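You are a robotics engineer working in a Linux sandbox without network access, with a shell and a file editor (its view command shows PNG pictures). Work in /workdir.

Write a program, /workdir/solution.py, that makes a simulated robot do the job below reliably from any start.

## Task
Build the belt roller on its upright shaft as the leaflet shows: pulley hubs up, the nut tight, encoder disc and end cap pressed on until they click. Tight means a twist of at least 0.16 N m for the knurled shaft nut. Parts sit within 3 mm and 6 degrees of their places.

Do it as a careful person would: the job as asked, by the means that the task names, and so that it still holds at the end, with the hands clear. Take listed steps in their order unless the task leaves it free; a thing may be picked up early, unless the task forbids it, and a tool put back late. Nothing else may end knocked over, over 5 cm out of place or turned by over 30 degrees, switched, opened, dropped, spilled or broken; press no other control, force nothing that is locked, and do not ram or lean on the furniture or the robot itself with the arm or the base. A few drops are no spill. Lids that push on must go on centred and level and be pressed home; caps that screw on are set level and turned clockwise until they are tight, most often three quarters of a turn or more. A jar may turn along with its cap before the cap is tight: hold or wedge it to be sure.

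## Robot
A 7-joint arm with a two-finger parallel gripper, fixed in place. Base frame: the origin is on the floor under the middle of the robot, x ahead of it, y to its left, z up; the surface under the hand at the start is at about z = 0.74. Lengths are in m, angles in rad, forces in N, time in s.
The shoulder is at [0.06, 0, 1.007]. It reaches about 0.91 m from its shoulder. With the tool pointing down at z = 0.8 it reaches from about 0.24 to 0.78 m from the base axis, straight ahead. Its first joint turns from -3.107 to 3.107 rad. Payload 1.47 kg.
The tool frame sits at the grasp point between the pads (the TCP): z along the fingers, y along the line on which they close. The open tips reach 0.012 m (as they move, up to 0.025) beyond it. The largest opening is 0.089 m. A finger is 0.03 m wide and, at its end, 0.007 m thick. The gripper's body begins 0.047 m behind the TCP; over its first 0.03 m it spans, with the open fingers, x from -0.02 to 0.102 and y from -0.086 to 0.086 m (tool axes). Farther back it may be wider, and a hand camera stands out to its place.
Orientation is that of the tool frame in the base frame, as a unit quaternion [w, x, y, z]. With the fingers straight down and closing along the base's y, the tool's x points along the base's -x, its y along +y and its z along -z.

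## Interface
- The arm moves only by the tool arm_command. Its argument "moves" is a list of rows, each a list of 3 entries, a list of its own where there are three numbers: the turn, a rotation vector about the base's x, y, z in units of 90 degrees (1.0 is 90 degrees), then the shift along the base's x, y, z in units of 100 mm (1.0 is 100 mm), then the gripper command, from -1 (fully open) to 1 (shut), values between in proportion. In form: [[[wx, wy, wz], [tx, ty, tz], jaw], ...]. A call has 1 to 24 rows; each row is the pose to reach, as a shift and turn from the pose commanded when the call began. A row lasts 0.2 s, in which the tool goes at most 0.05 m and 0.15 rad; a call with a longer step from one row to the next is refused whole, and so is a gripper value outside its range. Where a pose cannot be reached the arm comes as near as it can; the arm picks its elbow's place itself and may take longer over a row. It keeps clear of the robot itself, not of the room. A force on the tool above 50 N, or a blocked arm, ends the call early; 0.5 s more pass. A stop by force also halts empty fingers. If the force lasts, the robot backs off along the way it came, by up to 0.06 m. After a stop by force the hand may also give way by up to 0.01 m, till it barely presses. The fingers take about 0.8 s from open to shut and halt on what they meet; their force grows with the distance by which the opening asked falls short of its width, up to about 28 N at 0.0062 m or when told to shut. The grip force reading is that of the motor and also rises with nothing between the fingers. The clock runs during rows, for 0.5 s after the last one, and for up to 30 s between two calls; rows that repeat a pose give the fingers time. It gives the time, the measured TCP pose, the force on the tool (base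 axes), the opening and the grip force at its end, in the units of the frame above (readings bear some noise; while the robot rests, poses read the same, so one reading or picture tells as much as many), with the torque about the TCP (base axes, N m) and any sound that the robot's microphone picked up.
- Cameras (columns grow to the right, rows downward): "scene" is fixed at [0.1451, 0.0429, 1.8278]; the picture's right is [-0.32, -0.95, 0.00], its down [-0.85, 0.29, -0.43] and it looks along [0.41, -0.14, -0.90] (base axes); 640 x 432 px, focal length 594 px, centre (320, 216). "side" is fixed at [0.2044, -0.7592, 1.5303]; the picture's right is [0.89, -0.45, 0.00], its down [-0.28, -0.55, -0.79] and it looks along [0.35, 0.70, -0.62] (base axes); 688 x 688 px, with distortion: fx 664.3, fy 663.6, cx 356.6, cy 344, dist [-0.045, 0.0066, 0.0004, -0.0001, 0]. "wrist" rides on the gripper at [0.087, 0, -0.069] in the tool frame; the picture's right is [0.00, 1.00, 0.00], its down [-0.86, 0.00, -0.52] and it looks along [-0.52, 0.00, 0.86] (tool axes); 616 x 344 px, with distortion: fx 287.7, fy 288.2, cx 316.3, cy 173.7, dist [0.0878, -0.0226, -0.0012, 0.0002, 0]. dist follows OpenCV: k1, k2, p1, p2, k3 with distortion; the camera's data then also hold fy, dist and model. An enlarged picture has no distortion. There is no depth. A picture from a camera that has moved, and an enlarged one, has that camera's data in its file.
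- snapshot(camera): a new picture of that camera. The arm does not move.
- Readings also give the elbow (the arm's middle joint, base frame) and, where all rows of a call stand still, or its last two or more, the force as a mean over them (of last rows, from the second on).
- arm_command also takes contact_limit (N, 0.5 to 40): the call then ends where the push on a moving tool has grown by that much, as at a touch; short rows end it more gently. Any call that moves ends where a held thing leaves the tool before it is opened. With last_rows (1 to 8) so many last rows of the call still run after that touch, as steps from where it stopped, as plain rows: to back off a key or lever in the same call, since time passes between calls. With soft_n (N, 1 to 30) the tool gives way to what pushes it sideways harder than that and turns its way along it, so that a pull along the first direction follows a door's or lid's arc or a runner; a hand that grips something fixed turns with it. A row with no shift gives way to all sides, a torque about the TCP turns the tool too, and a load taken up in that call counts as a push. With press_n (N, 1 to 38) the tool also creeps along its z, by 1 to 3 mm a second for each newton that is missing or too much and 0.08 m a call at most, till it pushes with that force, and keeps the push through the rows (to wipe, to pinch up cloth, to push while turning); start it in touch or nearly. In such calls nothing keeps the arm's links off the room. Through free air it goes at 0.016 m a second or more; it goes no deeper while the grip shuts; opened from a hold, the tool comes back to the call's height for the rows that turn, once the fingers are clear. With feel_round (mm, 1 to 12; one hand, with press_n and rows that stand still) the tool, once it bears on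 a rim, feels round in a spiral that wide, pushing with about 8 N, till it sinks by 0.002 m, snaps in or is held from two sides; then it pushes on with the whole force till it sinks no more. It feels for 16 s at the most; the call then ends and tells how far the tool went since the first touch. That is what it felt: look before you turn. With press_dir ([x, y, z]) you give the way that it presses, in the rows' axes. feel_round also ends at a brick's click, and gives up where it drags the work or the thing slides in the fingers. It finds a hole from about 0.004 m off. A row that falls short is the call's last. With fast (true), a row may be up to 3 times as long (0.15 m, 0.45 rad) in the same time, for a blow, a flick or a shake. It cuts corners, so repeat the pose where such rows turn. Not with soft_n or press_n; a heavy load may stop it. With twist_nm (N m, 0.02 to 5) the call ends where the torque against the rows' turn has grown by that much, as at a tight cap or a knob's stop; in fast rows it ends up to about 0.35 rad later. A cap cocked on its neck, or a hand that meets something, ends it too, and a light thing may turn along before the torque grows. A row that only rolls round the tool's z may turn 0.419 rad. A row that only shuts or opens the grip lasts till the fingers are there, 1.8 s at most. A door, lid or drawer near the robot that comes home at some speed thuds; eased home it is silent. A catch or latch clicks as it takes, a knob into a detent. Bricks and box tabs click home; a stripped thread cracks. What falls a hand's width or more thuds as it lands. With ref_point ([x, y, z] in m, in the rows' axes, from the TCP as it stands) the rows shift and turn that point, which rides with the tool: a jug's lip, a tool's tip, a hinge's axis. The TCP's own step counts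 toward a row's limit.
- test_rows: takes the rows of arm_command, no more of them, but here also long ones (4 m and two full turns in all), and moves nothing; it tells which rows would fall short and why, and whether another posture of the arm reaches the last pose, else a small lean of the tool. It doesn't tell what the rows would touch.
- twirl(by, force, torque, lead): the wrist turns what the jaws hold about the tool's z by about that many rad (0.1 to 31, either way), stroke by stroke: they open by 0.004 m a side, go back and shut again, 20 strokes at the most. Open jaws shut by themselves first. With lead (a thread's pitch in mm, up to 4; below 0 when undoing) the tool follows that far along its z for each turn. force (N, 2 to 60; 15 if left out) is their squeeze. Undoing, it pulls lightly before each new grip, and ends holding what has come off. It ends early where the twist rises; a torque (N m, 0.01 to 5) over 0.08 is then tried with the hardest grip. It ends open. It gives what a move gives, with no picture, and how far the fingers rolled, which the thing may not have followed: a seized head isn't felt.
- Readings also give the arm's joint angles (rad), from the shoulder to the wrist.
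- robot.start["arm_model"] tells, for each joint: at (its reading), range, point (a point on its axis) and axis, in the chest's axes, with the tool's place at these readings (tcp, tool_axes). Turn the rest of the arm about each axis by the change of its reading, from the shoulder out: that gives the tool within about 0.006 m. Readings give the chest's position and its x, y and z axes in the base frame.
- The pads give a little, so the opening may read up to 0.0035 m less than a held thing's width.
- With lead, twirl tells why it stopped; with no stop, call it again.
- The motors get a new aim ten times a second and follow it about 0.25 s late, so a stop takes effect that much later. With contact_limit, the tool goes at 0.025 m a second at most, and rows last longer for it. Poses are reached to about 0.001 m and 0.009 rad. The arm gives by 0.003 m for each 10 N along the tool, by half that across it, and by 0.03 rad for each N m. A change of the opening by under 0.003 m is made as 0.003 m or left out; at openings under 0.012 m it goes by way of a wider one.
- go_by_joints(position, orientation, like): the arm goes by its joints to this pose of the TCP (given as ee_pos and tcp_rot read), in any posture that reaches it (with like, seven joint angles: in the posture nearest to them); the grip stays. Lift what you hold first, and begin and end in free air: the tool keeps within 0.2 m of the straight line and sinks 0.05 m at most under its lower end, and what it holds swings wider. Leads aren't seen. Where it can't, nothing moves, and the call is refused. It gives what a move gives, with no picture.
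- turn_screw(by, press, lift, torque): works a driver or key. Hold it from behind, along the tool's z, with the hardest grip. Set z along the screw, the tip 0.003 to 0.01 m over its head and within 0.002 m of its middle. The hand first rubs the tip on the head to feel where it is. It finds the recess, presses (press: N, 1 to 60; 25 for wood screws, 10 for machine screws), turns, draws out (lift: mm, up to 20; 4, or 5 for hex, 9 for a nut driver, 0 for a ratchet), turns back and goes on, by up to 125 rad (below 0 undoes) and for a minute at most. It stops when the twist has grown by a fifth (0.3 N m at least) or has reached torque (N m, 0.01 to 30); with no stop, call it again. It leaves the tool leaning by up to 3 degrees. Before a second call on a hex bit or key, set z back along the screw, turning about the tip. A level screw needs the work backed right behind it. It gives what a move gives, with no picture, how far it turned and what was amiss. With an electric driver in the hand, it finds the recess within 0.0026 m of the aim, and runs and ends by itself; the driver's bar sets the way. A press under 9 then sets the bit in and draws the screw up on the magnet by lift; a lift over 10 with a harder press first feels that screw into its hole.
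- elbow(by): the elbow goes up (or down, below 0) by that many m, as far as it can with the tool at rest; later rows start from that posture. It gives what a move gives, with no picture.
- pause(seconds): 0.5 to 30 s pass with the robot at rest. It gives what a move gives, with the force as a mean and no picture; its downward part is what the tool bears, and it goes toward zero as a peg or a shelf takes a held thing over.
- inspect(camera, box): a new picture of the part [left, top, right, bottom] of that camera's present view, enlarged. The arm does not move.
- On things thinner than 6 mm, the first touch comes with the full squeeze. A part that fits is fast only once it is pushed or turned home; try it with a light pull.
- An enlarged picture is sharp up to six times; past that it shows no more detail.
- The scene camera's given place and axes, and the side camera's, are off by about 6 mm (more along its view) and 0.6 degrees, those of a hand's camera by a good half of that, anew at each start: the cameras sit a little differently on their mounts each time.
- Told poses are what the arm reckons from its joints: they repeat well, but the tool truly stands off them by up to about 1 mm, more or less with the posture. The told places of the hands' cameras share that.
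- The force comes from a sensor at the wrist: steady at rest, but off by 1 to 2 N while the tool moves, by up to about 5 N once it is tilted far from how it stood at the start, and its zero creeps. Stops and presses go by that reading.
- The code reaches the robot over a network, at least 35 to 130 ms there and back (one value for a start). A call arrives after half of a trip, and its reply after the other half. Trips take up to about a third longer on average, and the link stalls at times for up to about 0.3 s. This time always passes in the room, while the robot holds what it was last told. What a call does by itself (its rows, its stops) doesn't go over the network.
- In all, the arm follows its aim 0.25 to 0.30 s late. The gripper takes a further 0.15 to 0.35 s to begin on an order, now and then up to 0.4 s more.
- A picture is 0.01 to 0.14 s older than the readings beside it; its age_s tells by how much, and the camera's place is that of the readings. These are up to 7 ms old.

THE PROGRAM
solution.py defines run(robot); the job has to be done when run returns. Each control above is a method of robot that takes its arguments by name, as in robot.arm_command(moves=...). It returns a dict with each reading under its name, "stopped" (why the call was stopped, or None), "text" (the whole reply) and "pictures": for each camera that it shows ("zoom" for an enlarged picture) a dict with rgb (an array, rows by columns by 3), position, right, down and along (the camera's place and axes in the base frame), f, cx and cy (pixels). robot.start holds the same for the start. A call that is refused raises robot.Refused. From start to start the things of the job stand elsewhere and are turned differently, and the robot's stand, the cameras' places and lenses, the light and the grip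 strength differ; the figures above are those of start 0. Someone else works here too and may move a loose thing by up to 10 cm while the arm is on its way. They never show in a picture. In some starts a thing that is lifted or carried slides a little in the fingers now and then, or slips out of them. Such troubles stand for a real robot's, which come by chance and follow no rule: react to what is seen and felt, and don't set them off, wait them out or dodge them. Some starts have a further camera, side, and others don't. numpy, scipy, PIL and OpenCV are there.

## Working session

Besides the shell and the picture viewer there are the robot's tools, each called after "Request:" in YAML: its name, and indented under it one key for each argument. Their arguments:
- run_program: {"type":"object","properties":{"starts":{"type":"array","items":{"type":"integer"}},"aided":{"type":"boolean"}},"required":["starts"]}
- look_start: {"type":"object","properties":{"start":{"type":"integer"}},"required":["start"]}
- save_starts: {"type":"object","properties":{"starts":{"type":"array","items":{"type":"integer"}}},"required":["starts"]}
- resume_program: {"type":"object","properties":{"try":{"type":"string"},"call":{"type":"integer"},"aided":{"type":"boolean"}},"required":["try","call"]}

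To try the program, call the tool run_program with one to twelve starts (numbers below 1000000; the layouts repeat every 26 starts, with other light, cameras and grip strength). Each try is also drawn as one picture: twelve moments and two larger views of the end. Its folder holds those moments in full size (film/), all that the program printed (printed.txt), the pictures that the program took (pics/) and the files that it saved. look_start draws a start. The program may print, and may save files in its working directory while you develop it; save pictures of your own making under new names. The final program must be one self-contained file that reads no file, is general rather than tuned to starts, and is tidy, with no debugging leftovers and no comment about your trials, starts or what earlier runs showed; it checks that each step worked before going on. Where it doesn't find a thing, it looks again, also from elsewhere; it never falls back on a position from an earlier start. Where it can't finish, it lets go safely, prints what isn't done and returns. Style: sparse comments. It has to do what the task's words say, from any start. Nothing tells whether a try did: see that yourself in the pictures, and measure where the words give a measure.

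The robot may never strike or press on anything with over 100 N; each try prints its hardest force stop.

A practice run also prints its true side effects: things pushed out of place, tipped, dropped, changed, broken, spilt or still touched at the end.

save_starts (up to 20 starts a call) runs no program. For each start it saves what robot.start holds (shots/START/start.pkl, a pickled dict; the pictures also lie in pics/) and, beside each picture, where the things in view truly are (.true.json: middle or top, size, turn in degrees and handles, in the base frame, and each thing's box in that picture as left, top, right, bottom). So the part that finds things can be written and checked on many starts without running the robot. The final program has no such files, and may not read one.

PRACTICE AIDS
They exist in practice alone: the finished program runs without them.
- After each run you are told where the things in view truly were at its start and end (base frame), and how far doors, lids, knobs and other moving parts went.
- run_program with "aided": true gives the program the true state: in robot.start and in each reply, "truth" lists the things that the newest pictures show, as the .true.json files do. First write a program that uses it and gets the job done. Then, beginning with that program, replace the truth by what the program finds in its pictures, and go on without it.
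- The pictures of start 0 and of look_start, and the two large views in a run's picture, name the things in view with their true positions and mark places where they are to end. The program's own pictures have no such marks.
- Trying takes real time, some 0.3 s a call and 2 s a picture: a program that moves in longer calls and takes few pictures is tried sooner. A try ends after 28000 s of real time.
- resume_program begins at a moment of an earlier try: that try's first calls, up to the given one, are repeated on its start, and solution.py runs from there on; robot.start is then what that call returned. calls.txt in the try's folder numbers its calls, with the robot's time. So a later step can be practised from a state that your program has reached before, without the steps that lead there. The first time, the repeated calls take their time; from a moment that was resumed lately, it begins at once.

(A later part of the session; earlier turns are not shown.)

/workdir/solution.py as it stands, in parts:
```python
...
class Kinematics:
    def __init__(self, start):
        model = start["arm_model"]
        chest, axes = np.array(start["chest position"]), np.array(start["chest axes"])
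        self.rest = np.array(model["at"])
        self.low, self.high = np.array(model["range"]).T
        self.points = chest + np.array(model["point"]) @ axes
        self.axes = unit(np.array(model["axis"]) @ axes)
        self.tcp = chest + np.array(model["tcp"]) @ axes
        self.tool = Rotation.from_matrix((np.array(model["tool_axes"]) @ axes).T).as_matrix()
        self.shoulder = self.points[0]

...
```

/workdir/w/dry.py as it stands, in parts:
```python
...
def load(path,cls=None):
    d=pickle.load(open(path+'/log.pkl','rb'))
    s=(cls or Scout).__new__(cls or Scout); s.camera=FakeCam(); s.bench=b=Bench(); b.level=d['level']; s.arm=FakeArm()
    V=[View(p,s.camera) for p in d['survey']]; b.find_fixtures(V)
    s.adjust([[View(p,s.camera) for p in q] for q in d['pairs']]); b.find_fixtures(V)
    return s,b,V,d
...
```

Request:
run_program:
  starts: [181,182,183,184,185,186]

```text
start 181: the program ran to its end; ended at 1111 s after 640 calls; force stops 0; side effects: none; picture: runs/052_start181/film.png
truly, at the start (base frame, m): ball bearing middle [0.474, 0.034, 0.744], turned -13.0 degrees; short spacer middle [0.683, -0.072, 0.75], turned 142.0 degrees; belt pulley middle [0.561, -0.041, 0.748], turned 76.0 degrees; belt pulley middle [0.78, -0.021, 0.748], turned -80.0 degrees; belt pulley middle [0.416, -0.148, 0.748], turned -97.0 degrees; long spacer middle [0.493, -0.125, 0.751], turned -5.0 degrees; belt pulley middle [0.689, 0.258, 0.748], turned 3.0 degrees; belt pulley middle [0.505, 0.196, 0.748], turned 143.0 degrees; belt pulley middle [0.618, 0.015, 0.756], turned -9.0 degrees; short spacer middle [0.607, -0.399, 0.753], turned 138.0 degrees; ball bearing middle [0.732, -0.204, 0.744], turned 164.0 degrees; knurled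 shaft nut middle [0.595, -0.212, 0.746], turned -102.0 degrees; encoder disc middle [0.723, -0.129, 0.746], turned 50.0 degrees; shaft end cap middle [0.478, -0.226, 0.747], turned -2.0 degrees
truly, at the end (base frame, m): ball bearing middle [0.635, -0.105, 0.923], turned -24.0 degrees; short spacer middle [0.635, -0.105, 0.914], turned 109.0 degrees; belt pulley middle [0.635, -0.105, 0.8], turned 84.0 degrees; belt pulley middle [0.635, -0.105, 0.901], turned -45.0 degrees; belt pulley middle [0.635, -0.105, 0.885], turned -82.0 degrees; long spacer middle [0.635, -0.105, 0.85], turned 3.0 degrees; belt pulley middle [0.635, -0.106, 0.869], turned -29.0 degrees; belt pulley middle [0.635, -0.105, 0.816], turned 132.0 degrees; belt pulley middle [0.635, -0.105, 0.831], turned -39.0 degrees; short spacer middle [0.635, -0.106, 0.787], turned 59.0 degrees; ball bearing middle [0.635, -0.105, 0.778], turned 63.0 degrees; knurled shaft nut middle [0.635, -0.105, 0.935], turned -84.0 degrees; encoder disc middle [0.635, -0.105, 0.949], turned 100.0 degrees; shaft end cap middle [0.635, -0.105, 0.963], turned 17.0 degrees; pulley board middle [0.645, 0.11, 0.747], turned -90.0 degrees
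The belt roller is built: the nut is tight, and the encoder disc and the end cap have clicked.

start 182: the program ran to its end; ended at 1164 s after 691 calls; force stops 0; side effects: none; picture: runs/052_start182/film.png
truly, at the start (base frame, m): ball bearing middle [0.472, -0.226, 0.744], turned -63.0 degrees; short spacer middle [0.518, 0.016, 0.745], turned 128.0 degrees; belt pulley middle [0.59, 0.228, 0.748], turned 149.0 degrees; belt pulley middle [0.446, -0.007, 0.748], turned -28.0 degrees; belt pulley middle [0.714, 0.053, 0.756], turned 46.0 degrees; long spacer middle [0.628, -0.422, 0.751], turned 159.0 degrees; belt pulley middle [0.564, 0.159, 0.748], turned -158.0 degrees; belt pulley middle [0.534, -0.124, 0.748], turned 177.0 degrees; belt pulley middle [0.397, 0.097, 0.748], turned -39.0 degrees; short spacer middle [0.733, -0.019, 0.745], turned 19.0 degrees; ball bearing middle [0.426, -0.104, 0.744], turned -44.0 degrees; knurled shaft nut middle [0.723, -0.129, 0.746], turned 4.0 degrees; encoder disc middle [0.515, 0.075, 0.746], turned -103.0 degrees; shaft end cap middle [0.571, 0.051, 0.747], turned -111.0 degrees
truly, at the end (base frame, m): ball bearing middle [0.635, -0.055, 0.778], turned -49.0 degrees; short spacer middle [0.635, -0.055, 0.787], turned 131.0 degrees; belt pulley middle [0.635, -0.055, 0.901], turned 114.0 degrees; belt pulley middle [0.635, -0.055, 0.816], turned -53.0 degrees; belt pulley middle [0.635, -0.055, 0.885], turned 39.0 degrees; long spacer middle [0.635, -0.055, 0.85], turned -142.0 degrees; belt pulley middle [0.635, -0.055, 0.8], turned -172.0 degrees; belt pulley middle [0.635, -0.055, 0.831], turned -166.0 degrees; belt pulley middle [0.635, -0.055, 0.869], turned -47.0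 degrees; short spacer middle [0.635, -0.055, 0.914], turned -33.0 degrees; ball bearing middle [0.635, -0.055, 0.923], turned -34.0 degrees; knurled shaft nut middle [0.635, -0.055, 0.935], turned -13.0 degrees; encoder disc middle [0.635, -0.055, 0.949], turned -123.0 degrees; shaft end cap middle [0.635, -0.055, 0.963], turned -116.0 degrees
Trying again: the fingers did not shut on the long spacer as planned
The belt roller is built: the nut is tight, and the encoder disc and the end cap have clicked.

start 183: the program ran to its end; ended at 1200 s after 698 calls; force stops 0; side effects: none; picture: runs/052_start183/film.png
truly, at the start (base frame, m): ball bearing middle [0.621, -0.017, 0.744], turned 19.0 degrees; short spacer middle [0.764, -0.089, 0.745], turned 128.0 degrees; belt pulley middle [0.6, -0.123, 0.748], turned -14.0 degrees; belt pulley middle [0.564, -0.038, 0.748], turned 113.0 degrees; belt pulley middle [0.532, -0.1, 0.748], turned -86.0 degrees; long spacer middle [0.662, -0.396, 0.751], turned -91.0 degrees; belt pulley middle [0.571, 0.25, 0.748], turned 145.0 degrees; belt pulley middle [0.802, 0.135, 0.748], turned -21.0 degrees; belt pulley middle [0.709, 0.064, 0.756], turned 78.0 degrees; short spacer middle [0.573, -0.196, 0.745], turned -60.0 degrees; ball bearing middle [0.729, -0.455, 0.744], turned -135.0 degrees; knurled shaft nut middle [0.679, -0.146, 0.746], turned -177.0 degrees; encoder disc middle [0.747, -0.017, 0.746], turned -137.0 degrees; shaft end cap middle [0.544, -0.269, 0.747], turned -16.0 degrees
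truly, at the end (base frame, m): ball bearing middle [0.685, -0.055, 0.923], turned 13.0 degrees; short spacer middle [0.685, -0.055, 0.914], turned 2.0 degrees; belt pulley middle [0.685, -0.055, 0.831], turned -1.0 degrees; belt pulley middle [0.685, -0.055, 0.816], turned 102.0 degrees; belt pulley middle [0.685, -0.056, 0.869], turned -85.0 degrees; long spacer middle [0.685, -0.055, 0.85], turned -57.0 degrees; belt pulley middle [0.685, -0.055, 0.885], turned 107.0 degrees; belt pulley middle [0.685, -0.055, 0.8], turned -138.0 degrees; belt pulley middle [0.685, -0.055, 0.901], turned 73.0 degrees; short spacer middle [0.685, -0.055, 0.787], turned -155.0 degrees; ball bearing middle [0.685, -0.055, 0.778], turned 152.0 degrees; knurled shaft nut middle [0.685, -0.055, 0.935], turned -88.0 degrees; encoder disc middle [0.685, -0.055, 0.949], turned -97.0 degrees; shaft end cap middle [0.685, -0.055, 0.963], turned 9.0 degrees
Trying again: the fingers did not shut on the long spacer as planned
The belt roller is built: the nut is tight, and the encoder disc and the end cap have clicked.

start 184: the program ran to its end; ended at 1049 s after 635 calls; force stops 0; side effects: none; picture: runs/052_start184/film.png
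truly, at the start (base frame, m): ball bearing middle [0.728, 0.065, 0.744], turned 12.0 degrees; short spacer middle [0.606, 0.021, 0.749], turned 178.0 degrees; belt pulley middle [0.406, 0.263, 0.748], turned -48.0 degrees; belt pulley middle [0.648, 0.162, 0.755], turned 37.0 degrees; belt pulley middle [0.508, 0.171, 0.748], turned 120.0 degrees; long spacer middle [0.453, 0.027, 0.751], turned 160.0 degrees; belt pulley middle [0.68, 0.218, 0.756], turned -98.0 degrees; belt pulley middle [0.533, 0.488, 0.748], turned 77.0 degrees; belt pulley middle [0.575, 0.218, 0.756], turned 98.0 degrees; short spacer middle [0.656, -0.184, 0.753], turned -16.0 degrees; ball bearing middle [0.61, -0.132, 0.752], turned 131.0 degrees; knurled shaft nut middle [0.457, -0.037, 0.746], turned 20.0 degrees; encoder disc middle [0.525, 0.016, 0.746], turned 58.0 degrees; shaft end cap middle [0.517, 0.228, 0.747], turned -126.0 degrees
truly, at the end (base frame, m): ball bearing middle [0.635, 0.095, 0.923], turned -84.0 degrees; short spacer middle [0.635, 0.095, 0.914], turned 55.0 degrees; belt pulley middle [0.635, 0.095, 0.885], turned -64.0 degrees; belt pulley middle [0.635, 0.095, 0.901], turned -39.0 degrees; belt pulley middle [0.635, 0.095, 0.8], turned 132.0 degrees; long spacer middle [0.635, 0.095, 0.85], turned 176.0 degrees; belt pulley middle [0.635, 0.095, 0.831], turned -96.0 degrees; belt pulley middle [0.635, 0.095, 0.816], turned -66.0 degrees; belt pulley middle [0.635, 0.095, 0.869], turned 86.0 degrees; short spacer middle [0.635, 0.095, 0.787], turned -90.0 degrees; ball bearing middle [0.635, 0.095, 0.778], turned 49.0 degrees; knurled shaft nut middle [0.635, 0.095, 0.935], turned 29.0 degrees; encoder disc middle [0.635, 0.095, 0.949], turned 67.0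 degrees; shaft end cap middle [0.635, 0.095, 0.963], turned -147.0 degrees; spacer board middle [0.656, -0.109, 0.747], turned -93.0 degrees
The belt roller is built: the nut is tight, and the encoder disc and the end cap have clicked.

start 185: the program ran to its end; ended at 1193 s after 674 calls; force stops 0; side effects: none; picture: runs/052_start185/film.png
truly, at the start (base frame, m): ball bearing middle [0.539, -0.019, 0.744], turned 115.0 degrees; short spacer middle [0.737, -0.283, 0.75], turned -63.0 degrees; belt pulley middle [0.577, 0.207, 0.756], turned 36.0 degrees; belt pulley middle [0.402, 0.101, 0.748], turned 128.0 degrees; belt pulley middle [0.578, 0.415, 0.748], turned 157.0 degrees; long spacer middle [0.547, -0.124, 0.751], turned -144.0 degrees; belt pulley middle [0.525, 0.32, 0.748], turned -4.0 degrees; belt pulley middle [0.501, 0.058, 0.748], turned 25.0 degrees; belt pulley middle [0.627, 0.136, 0.748], turned -112.0 degrees; short spacer middle [0.544, -0.167, 0.745], turned 169.0 degrees; ball bearing middle [0.62, -0.114, 0.752], turned 132.0 degrees; knurled shaft nut middle [0.466, -0.14, 0.746], turned -179.0 degrees; encoder disc middle [0.772, 0.22, 0.746], turned 87.0 degrees; shaft end cap middle [0.711, 0.057, 0.747], turned 40.0 degrees
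truly, at the end (base frame, m): ball bearing middle [0.635, 0.045, 0.778], turned 27.0 degrees; short spacer middle [0.635, 0.045, 0.914], turned -93.0 degrees; belt pulley middle [0.635, 0.045, 0.885], turned 20.0 degrees; belt pulley middle [0.635, 0.045, 0.8], turned 140.0 degrees; belt pulley middle [0.635, 0.044, 0.869], turned 108.0 degrees; long spacer middle [0.635, 0.045, 0.85], turned -137.0 degrees; belt pulley middle [0.635, 0.045, 0.831], turned -37.0 degrees; belt pulley middle [0.635, 0.045, 0.901], turned 15.0 degrees; belt pulley middle [0.635, 0.045, 0.816], turned -25.0 degrees; short spacer middle [0.635, 0.045, 0.787], turned 159.0 degrees; ball bearing middle [0.635, 0.045, 0.923], turned 151.0 degrees; knurled shaft nut middle [0.635, 0.045, 0.935], turned -139.0 degrees; encoder disc middle [0.635, 0.045, 0.949], turned 107.0 degrees; shaft end cap middle [0.635, 0.045, 0.963], turned 75.0 degrees
Trying again: the nut has moved
The belt roller is built: the nut is tight, and the encoder disc and the end cap have clicked.

start 186: the program ran to its end; ended at 1118 s after 628 calls; force stops 0; side effects: none; picture: runs/052_start186/film.png
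truly, at the start (base frame, m): ball bearing middle [0.583, -0.067, 0.744], turned -89.0 degrees; short spacer middle [0.735, -0.125, 0.745], turned 88.0 degrees; belt pulley middle [0.768, 0.021, 0.748], turned -73.0 degrees; belt pulley middle [0.535, 0.074, 0.748], turned -79.0 degrees; belt pulley middle [0.556, 0.227, 0.748], turned 13.0 degrees; long spacer middle [0.782, -0.095, 0.751], turned 1.0 degrees; belt pulley middle [0.658, 0.209, 0.756], turned 1.0 degrees; belt pulley middle [0.649, 0.029, 0.748], turned -14.0 degrees; belt pulley middle [0.624, 0.122, 0.756], turned 91.0 degrees; short spacer middle [0.516, -0.383, 0.749], turned 60.0 degrees; ball bearing middle [0.536, -0.078, 0.744], turned 103.0 degrees; knurled shaft nut middle [0.497, 0.0, 0.746], turned -13.0 degrees; encoder disc middle [0.591, 0.329, 0.746], turned -140.0 degrees; shaft end cap middle [0.637, -0.442, 0.747], turned -83.0 degrees
truly, at the end (base frame, m): ball bearing middle [0.685, -0.055, 0.923], turned -64.0 degrees; short spacer middle [0.685, -0.055, 0.914], turned 98.0 degrees; belt pulley middle [0.685, -0.055, 0.885], turned -111.0 degrees; belt pulley middle [0.685, -0.055, 0.8], turned -109.0 degrees; belt pulley middle [0.685, -0.056, 0.816], turned -39.0 degrees; long spacer middle [0.685, -0.055, 0.85], turned -94.0 degrees; belt pulley middle [0.685, -0.055, 0.869], turned -21.0 degrees; belt pulley middle [0.685, -0.055, 0.901], turned 11.0 degrees; belt pulley middle [0.685, -0.055, 0.831], turned 65.0 degrees; short spacer middle [0.685, -0.055, 0.787], turned 132.0 degrees; ball bearing middle [0.685, -0.055, 0.778], turned 110.0 degrees; knurled shaft nut middle [0.685, -0.055, 0.935], turned -13.0 degrees; encoder disc middle [0.685, -0.055, 0.949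], turned -171.0 degrees; shaft end cap middle [0.685, -0.055, 0.963], turned -29.0 degrees
The belt roller is built: the nut is tight, and the encoder disc and the end cap have clicked.
```

```bash
cd /workdir && cmp solution.py w/final_051.py && cmp solution.py runs/052_start186/solution.py && cat > w/hubs.py <<'E'
import glob,json,sys,cv2,numpy as np
SH={175:(.635,.095),176:(.685,-.005),177:(.635,-.005),178:(.635,.045),179:(.635,-.055),180:(.635,-.055),181:(.635,-.105),182:(.635,-.055),183:(.685,-.055),184:(.635,.095),185:(.635,.045),186:(.685,-.055)}
Z=[0.800,0.816,0.831,0.869,0.885,0.901,0.9515,0.9645]
rows=[]
for s in map(int,sys.argv[2:]):
    d=glob.glob(f'runs/05[12]_start{s}')[0]; best={}
    fs=sorted(glob.glob(d+'/pics/*_zoom.json'),key=lambda f:int(f.split('/')[-1].split('_')[0]))
    for f in fs[35:]:
        j=json.load(open(f)); im=cv2.imread(f[:-4]+'png'); o=np.array(j['position']); A=np.array([j[k] for k in('right','down','along')])
        ray=np.array([(im.shape[1]/2-j['cx'])/j['f'],(im.shape[0]/2-j['cy'])/j['f'],1])@A
        t=(np.array(SH[s])-o[:2])@ray[:2]/(ray[:2]@ray[:2]); x=o+t*ray
        if t<0.19 or t>0.4 or np.linalg.norm(x[:2]-SH[s])>0.008: continue
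        for k,z in enumerate(Z):
            e=abs(x[2]-z)
            if e<0.008 and (k not in best or e<best[k][0]-0.001):
                h=min(int(0.03*j['f']/t),im.shape[0]//2); cy,cx=im.shape[0]//2,im.shape[1]//2
                best[k]=(e,cv2.resize(im[cy-h:cy+h,cx-h:cx+h],(170,170),interpolation=cv2.INTER_AREA))
    row=[best[k][1] if k in best else np.zeros((170,170,3),np.uint8) for k in range(len(Z))]
    row=np.hstack(row); cv2.putText(row,str(s),(2,14),0,0.5,(0,255,255),1); rows.append(row)
cv2.imwrite(sys.argv[1],np.vstack(rows))
E
python w/hubs.py w/hubs1.png 175 176 177 178 179 180; python w/hubs.py w/hubs2.png 181 182 183 184 185 186
```

```text
(no output)
```

View /workdir/w/hubs1.png

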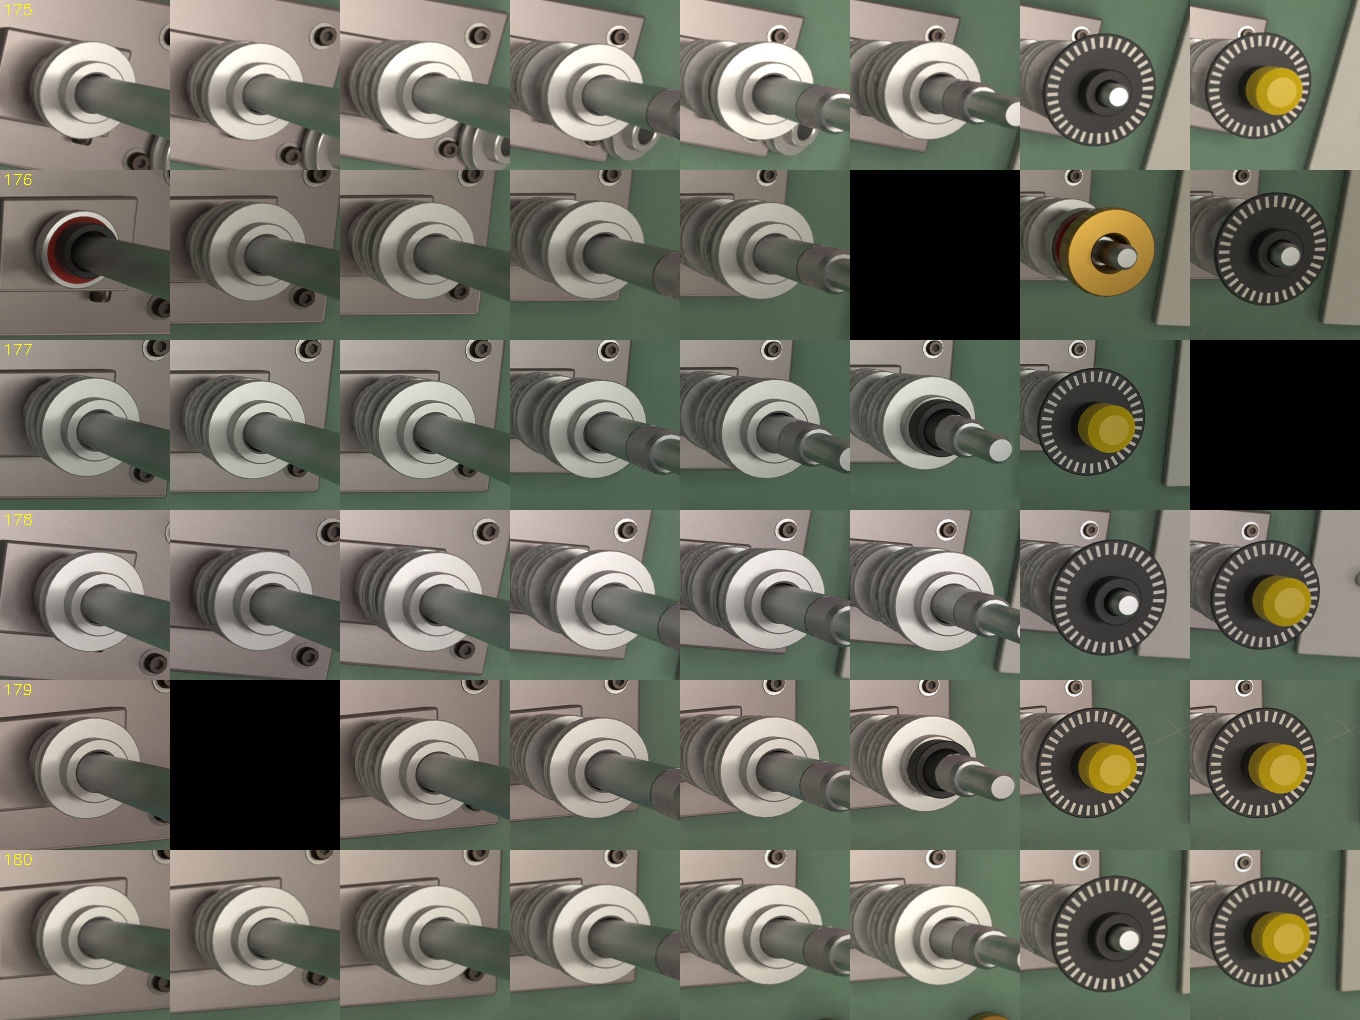

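View /workdir/w/hubs2.png

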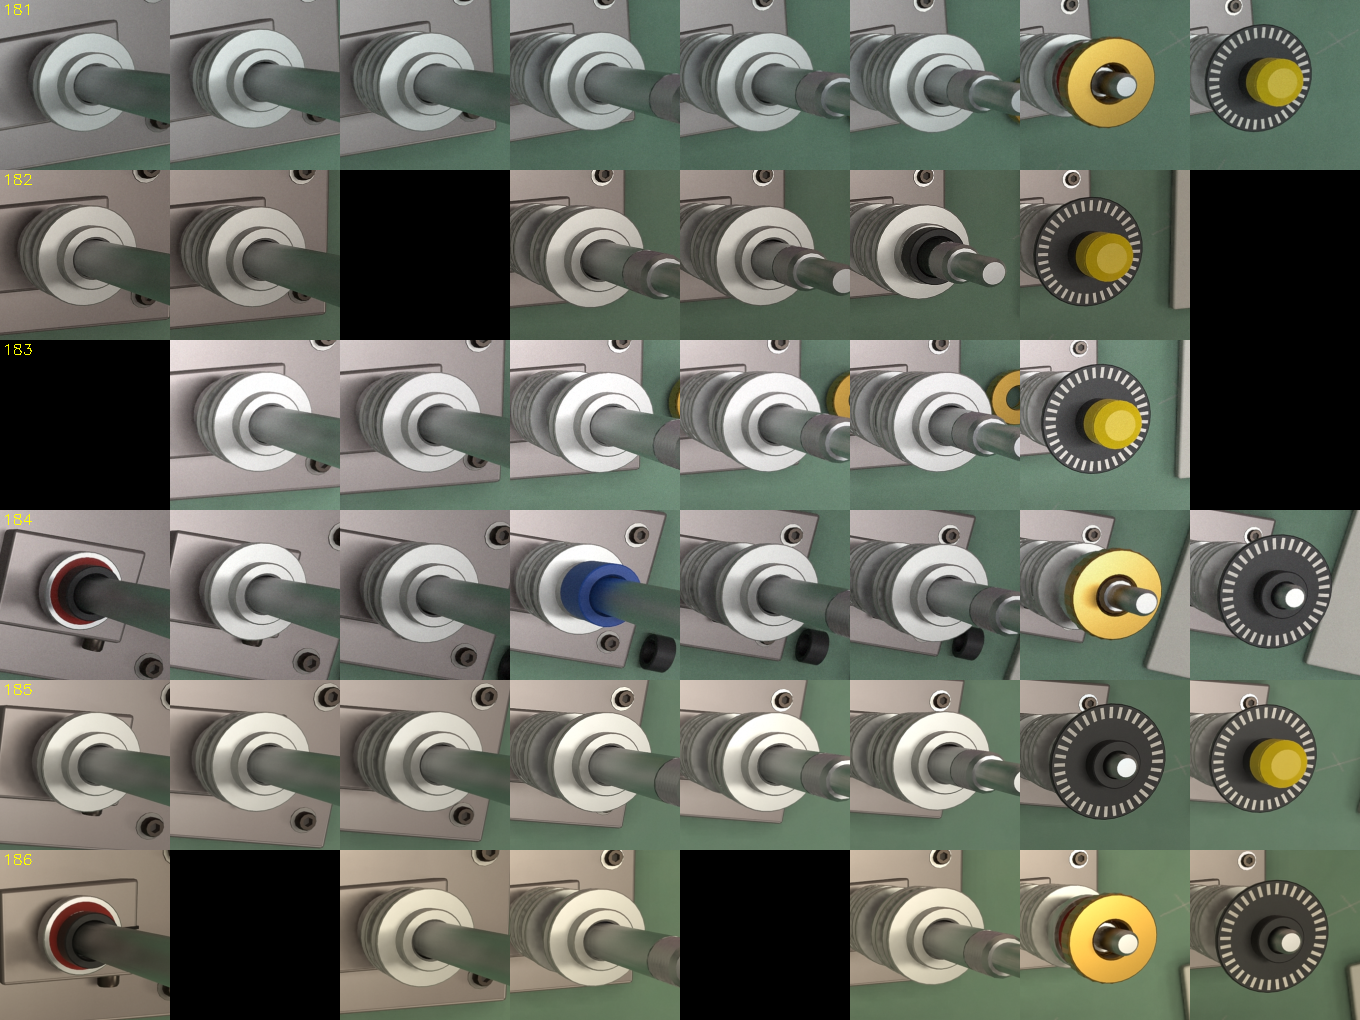

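```bash
cd /workdir && cat > w/hubs.py <<'E'
import glob,json,sys,cv2,numpy as np
SH={175:(.635,.095),176:(.685,-.005),177:(.635,-.005),178:(.635,.045),179:(.635,-.055),180:(.635,-.055),181:(.635,-.105),182:(.635,-.055),183:(.685,-.055),184:(.635,.095),185:(.635,.045),186:(.685,-.055)}
rows=[]; S=112
for s in map(int,sys.argv[2:]):
    d=glob.glob(f'runs/05[12]_start{s}')[0]; row=[]
    fs=sorted(glob.glob(d+'/pics/*_zoom.json'),key=lambda f:int(f.split('/')[-1].split('_')[0]))
    for f in fs[30:]:
        j=json.load(open(f)); im=cv2.imread(f[:-4]+'png'); o=np.array(j['position']); A=np.array([j[k] for k in('right','down','along')])
        ray=np.array([(im.shape[1]/2-j['cx'])/j['f'],(im.shape[0]/2-j['cy'])/j['f'],1])@A
        t=(np.array(SH[s])-o[:2])@ray[:2]/(ray[:2]@ray[:2]); x=o+t*ray
        if t<0.17 or t>0.42 or np.linalg.norm(x[:2]-SH[s])>0.011 or x[2]<0.755 or j['f']<700: continue
        h=min(int(0.026*j['f']/t),im.shape[0]//2); cy,cx=im.shape[0]//2,im.shape[1]//2
        row.append(cv2.resize(im[cy-h:cy+h,cx-h:cx+h],(S,S),interpolation=cv2.INTER_AREA))
    print(s,len(row)); row=np.hstack((row+[np.zeros((S,S,3),np.uint8)]*17)[:17]); cv2.putText(row,str(s),(2,14),0,0.5,(0,255,255),1); rows.append(row)
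cv2.imwrite(sys.argv[1],np.vstack(rows))
E
python w/hubs.py w/hubs1.png 175 176 177 178 179 180; python w/hubs.py w/hubs2.png 181 182 183 184 185 186
```

```text
175 15
176 15
177 15
178 15
179 15
180 15
181 17
182 16
183 16
184 15
185 16
186 15
```

View /workdir/w/hubs1.png

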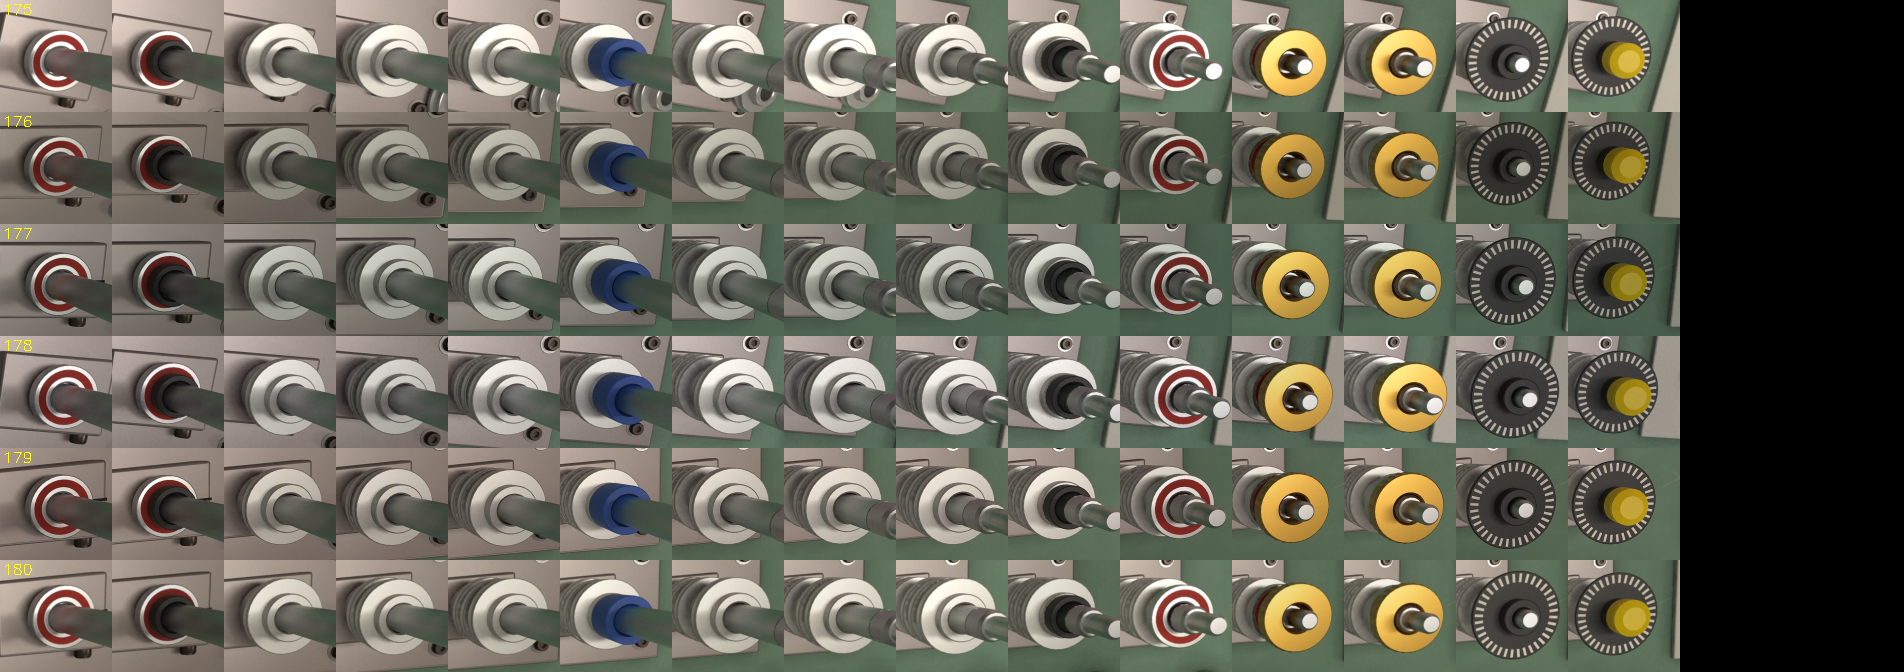

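View /workdir/w/hubs2.png

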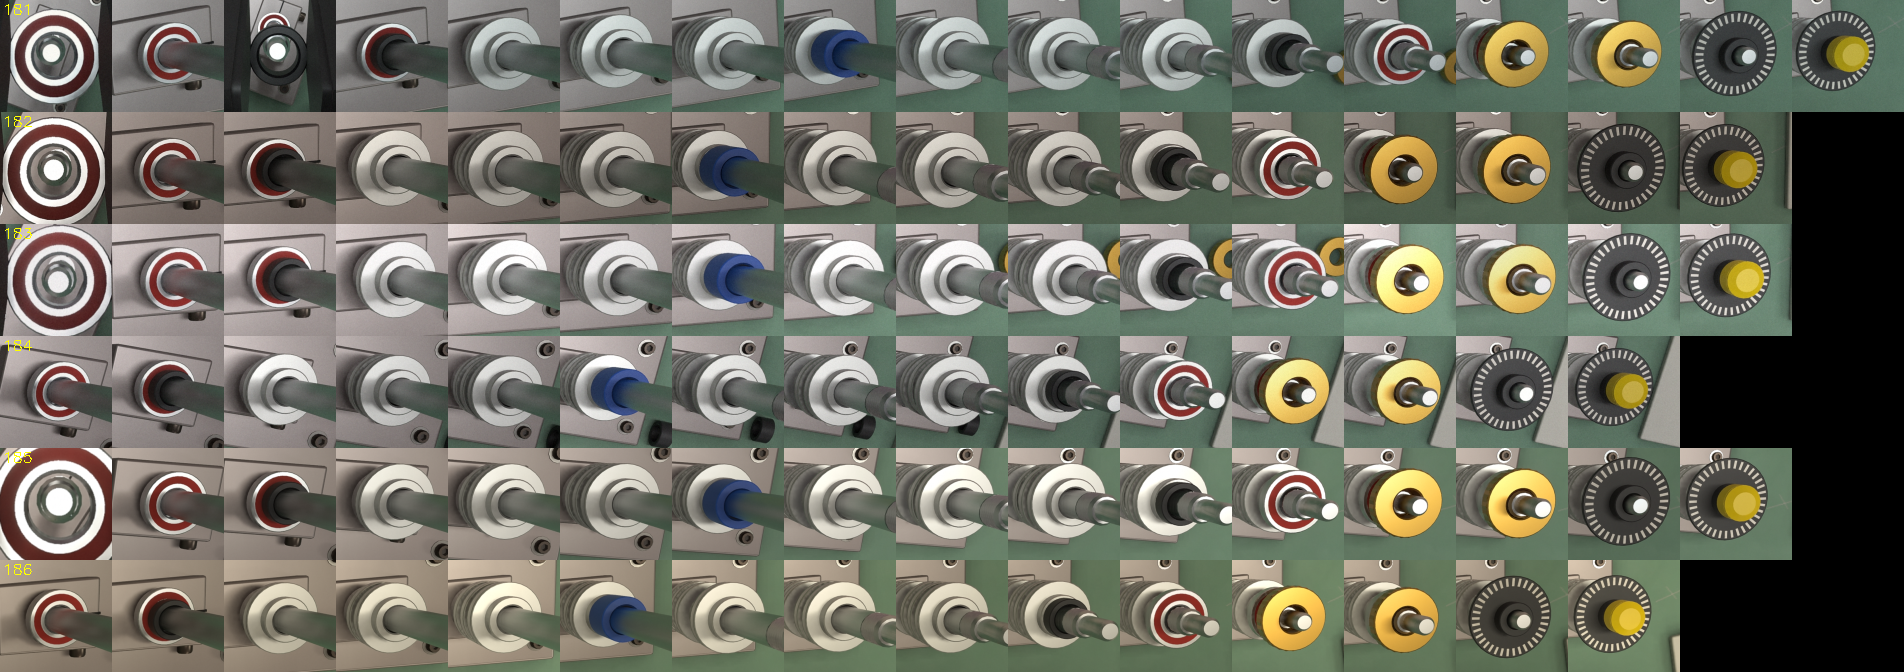

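```bash
cd /workdir && cat > w/retries.py <<'E'
import glob,json,sys,cv2,numpy as np
rows=[]; S=150
for s in (175,176,179,180,182,183,185):
    d=glob.glob(f'runs/05[12]_start{s}')[0]
    fs=sorted(glob.glob(d+'/pics/*_zoom.json'),key=lambda f:int(f.split('/')[-1].split('_')[0]))
    J=[json.load(open(f)) for f in fs]
    f0=J[0]['f']; sw=[abs(j['f']-f0)<1 and abs(j['cx']-J[0]['cx'])<1 and abs(j['cy']-J[0]['cy'])<1 for j in J]
    starts=[i for i in range(20,len(J)) if sw[i] and not sw[i-1]]
    for i in starts:
        e=i
        while sw[e]: e+=1
        row=[]
        for k in list(range(i-5,i))+list(range(e,e+6)):
            j=J[k]; im=cv2.imread(fs[k][:-4]+'png'); o=np.array(j['position']); A=np.array([j[x] for x in('right','down','along')])
            ray=np.array([(im.shape[1]/2-j['cx'])/j['f'],(im.shape[0]/2-j['cy'])/j['f'],1])@A; x=o+ray*(0.75-o[2])/ray[2]
            h=im.shape[0]//2; cx=im.shape[1]//2; c=cv2.resize(im[:,cx-h:cx+h],(S,S),interpolation=cv2.INTER_AREA)
            cv2.putText(c,f'{s} {"pre" if k<i else "post"}',(2,12),0,0.42,(0,255,255),1); cv2.putText(c,f'{x[0]:.3f} {x[1]:.3f}',(2,S-5),0,0.45,(0,255,255),1); row.append(c)
        rows.append(np.hstack(row))
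cv2.imwrite('w/a.png',np.vstack(rows))
E
python w/retries.py
```

```text
(no output)
```

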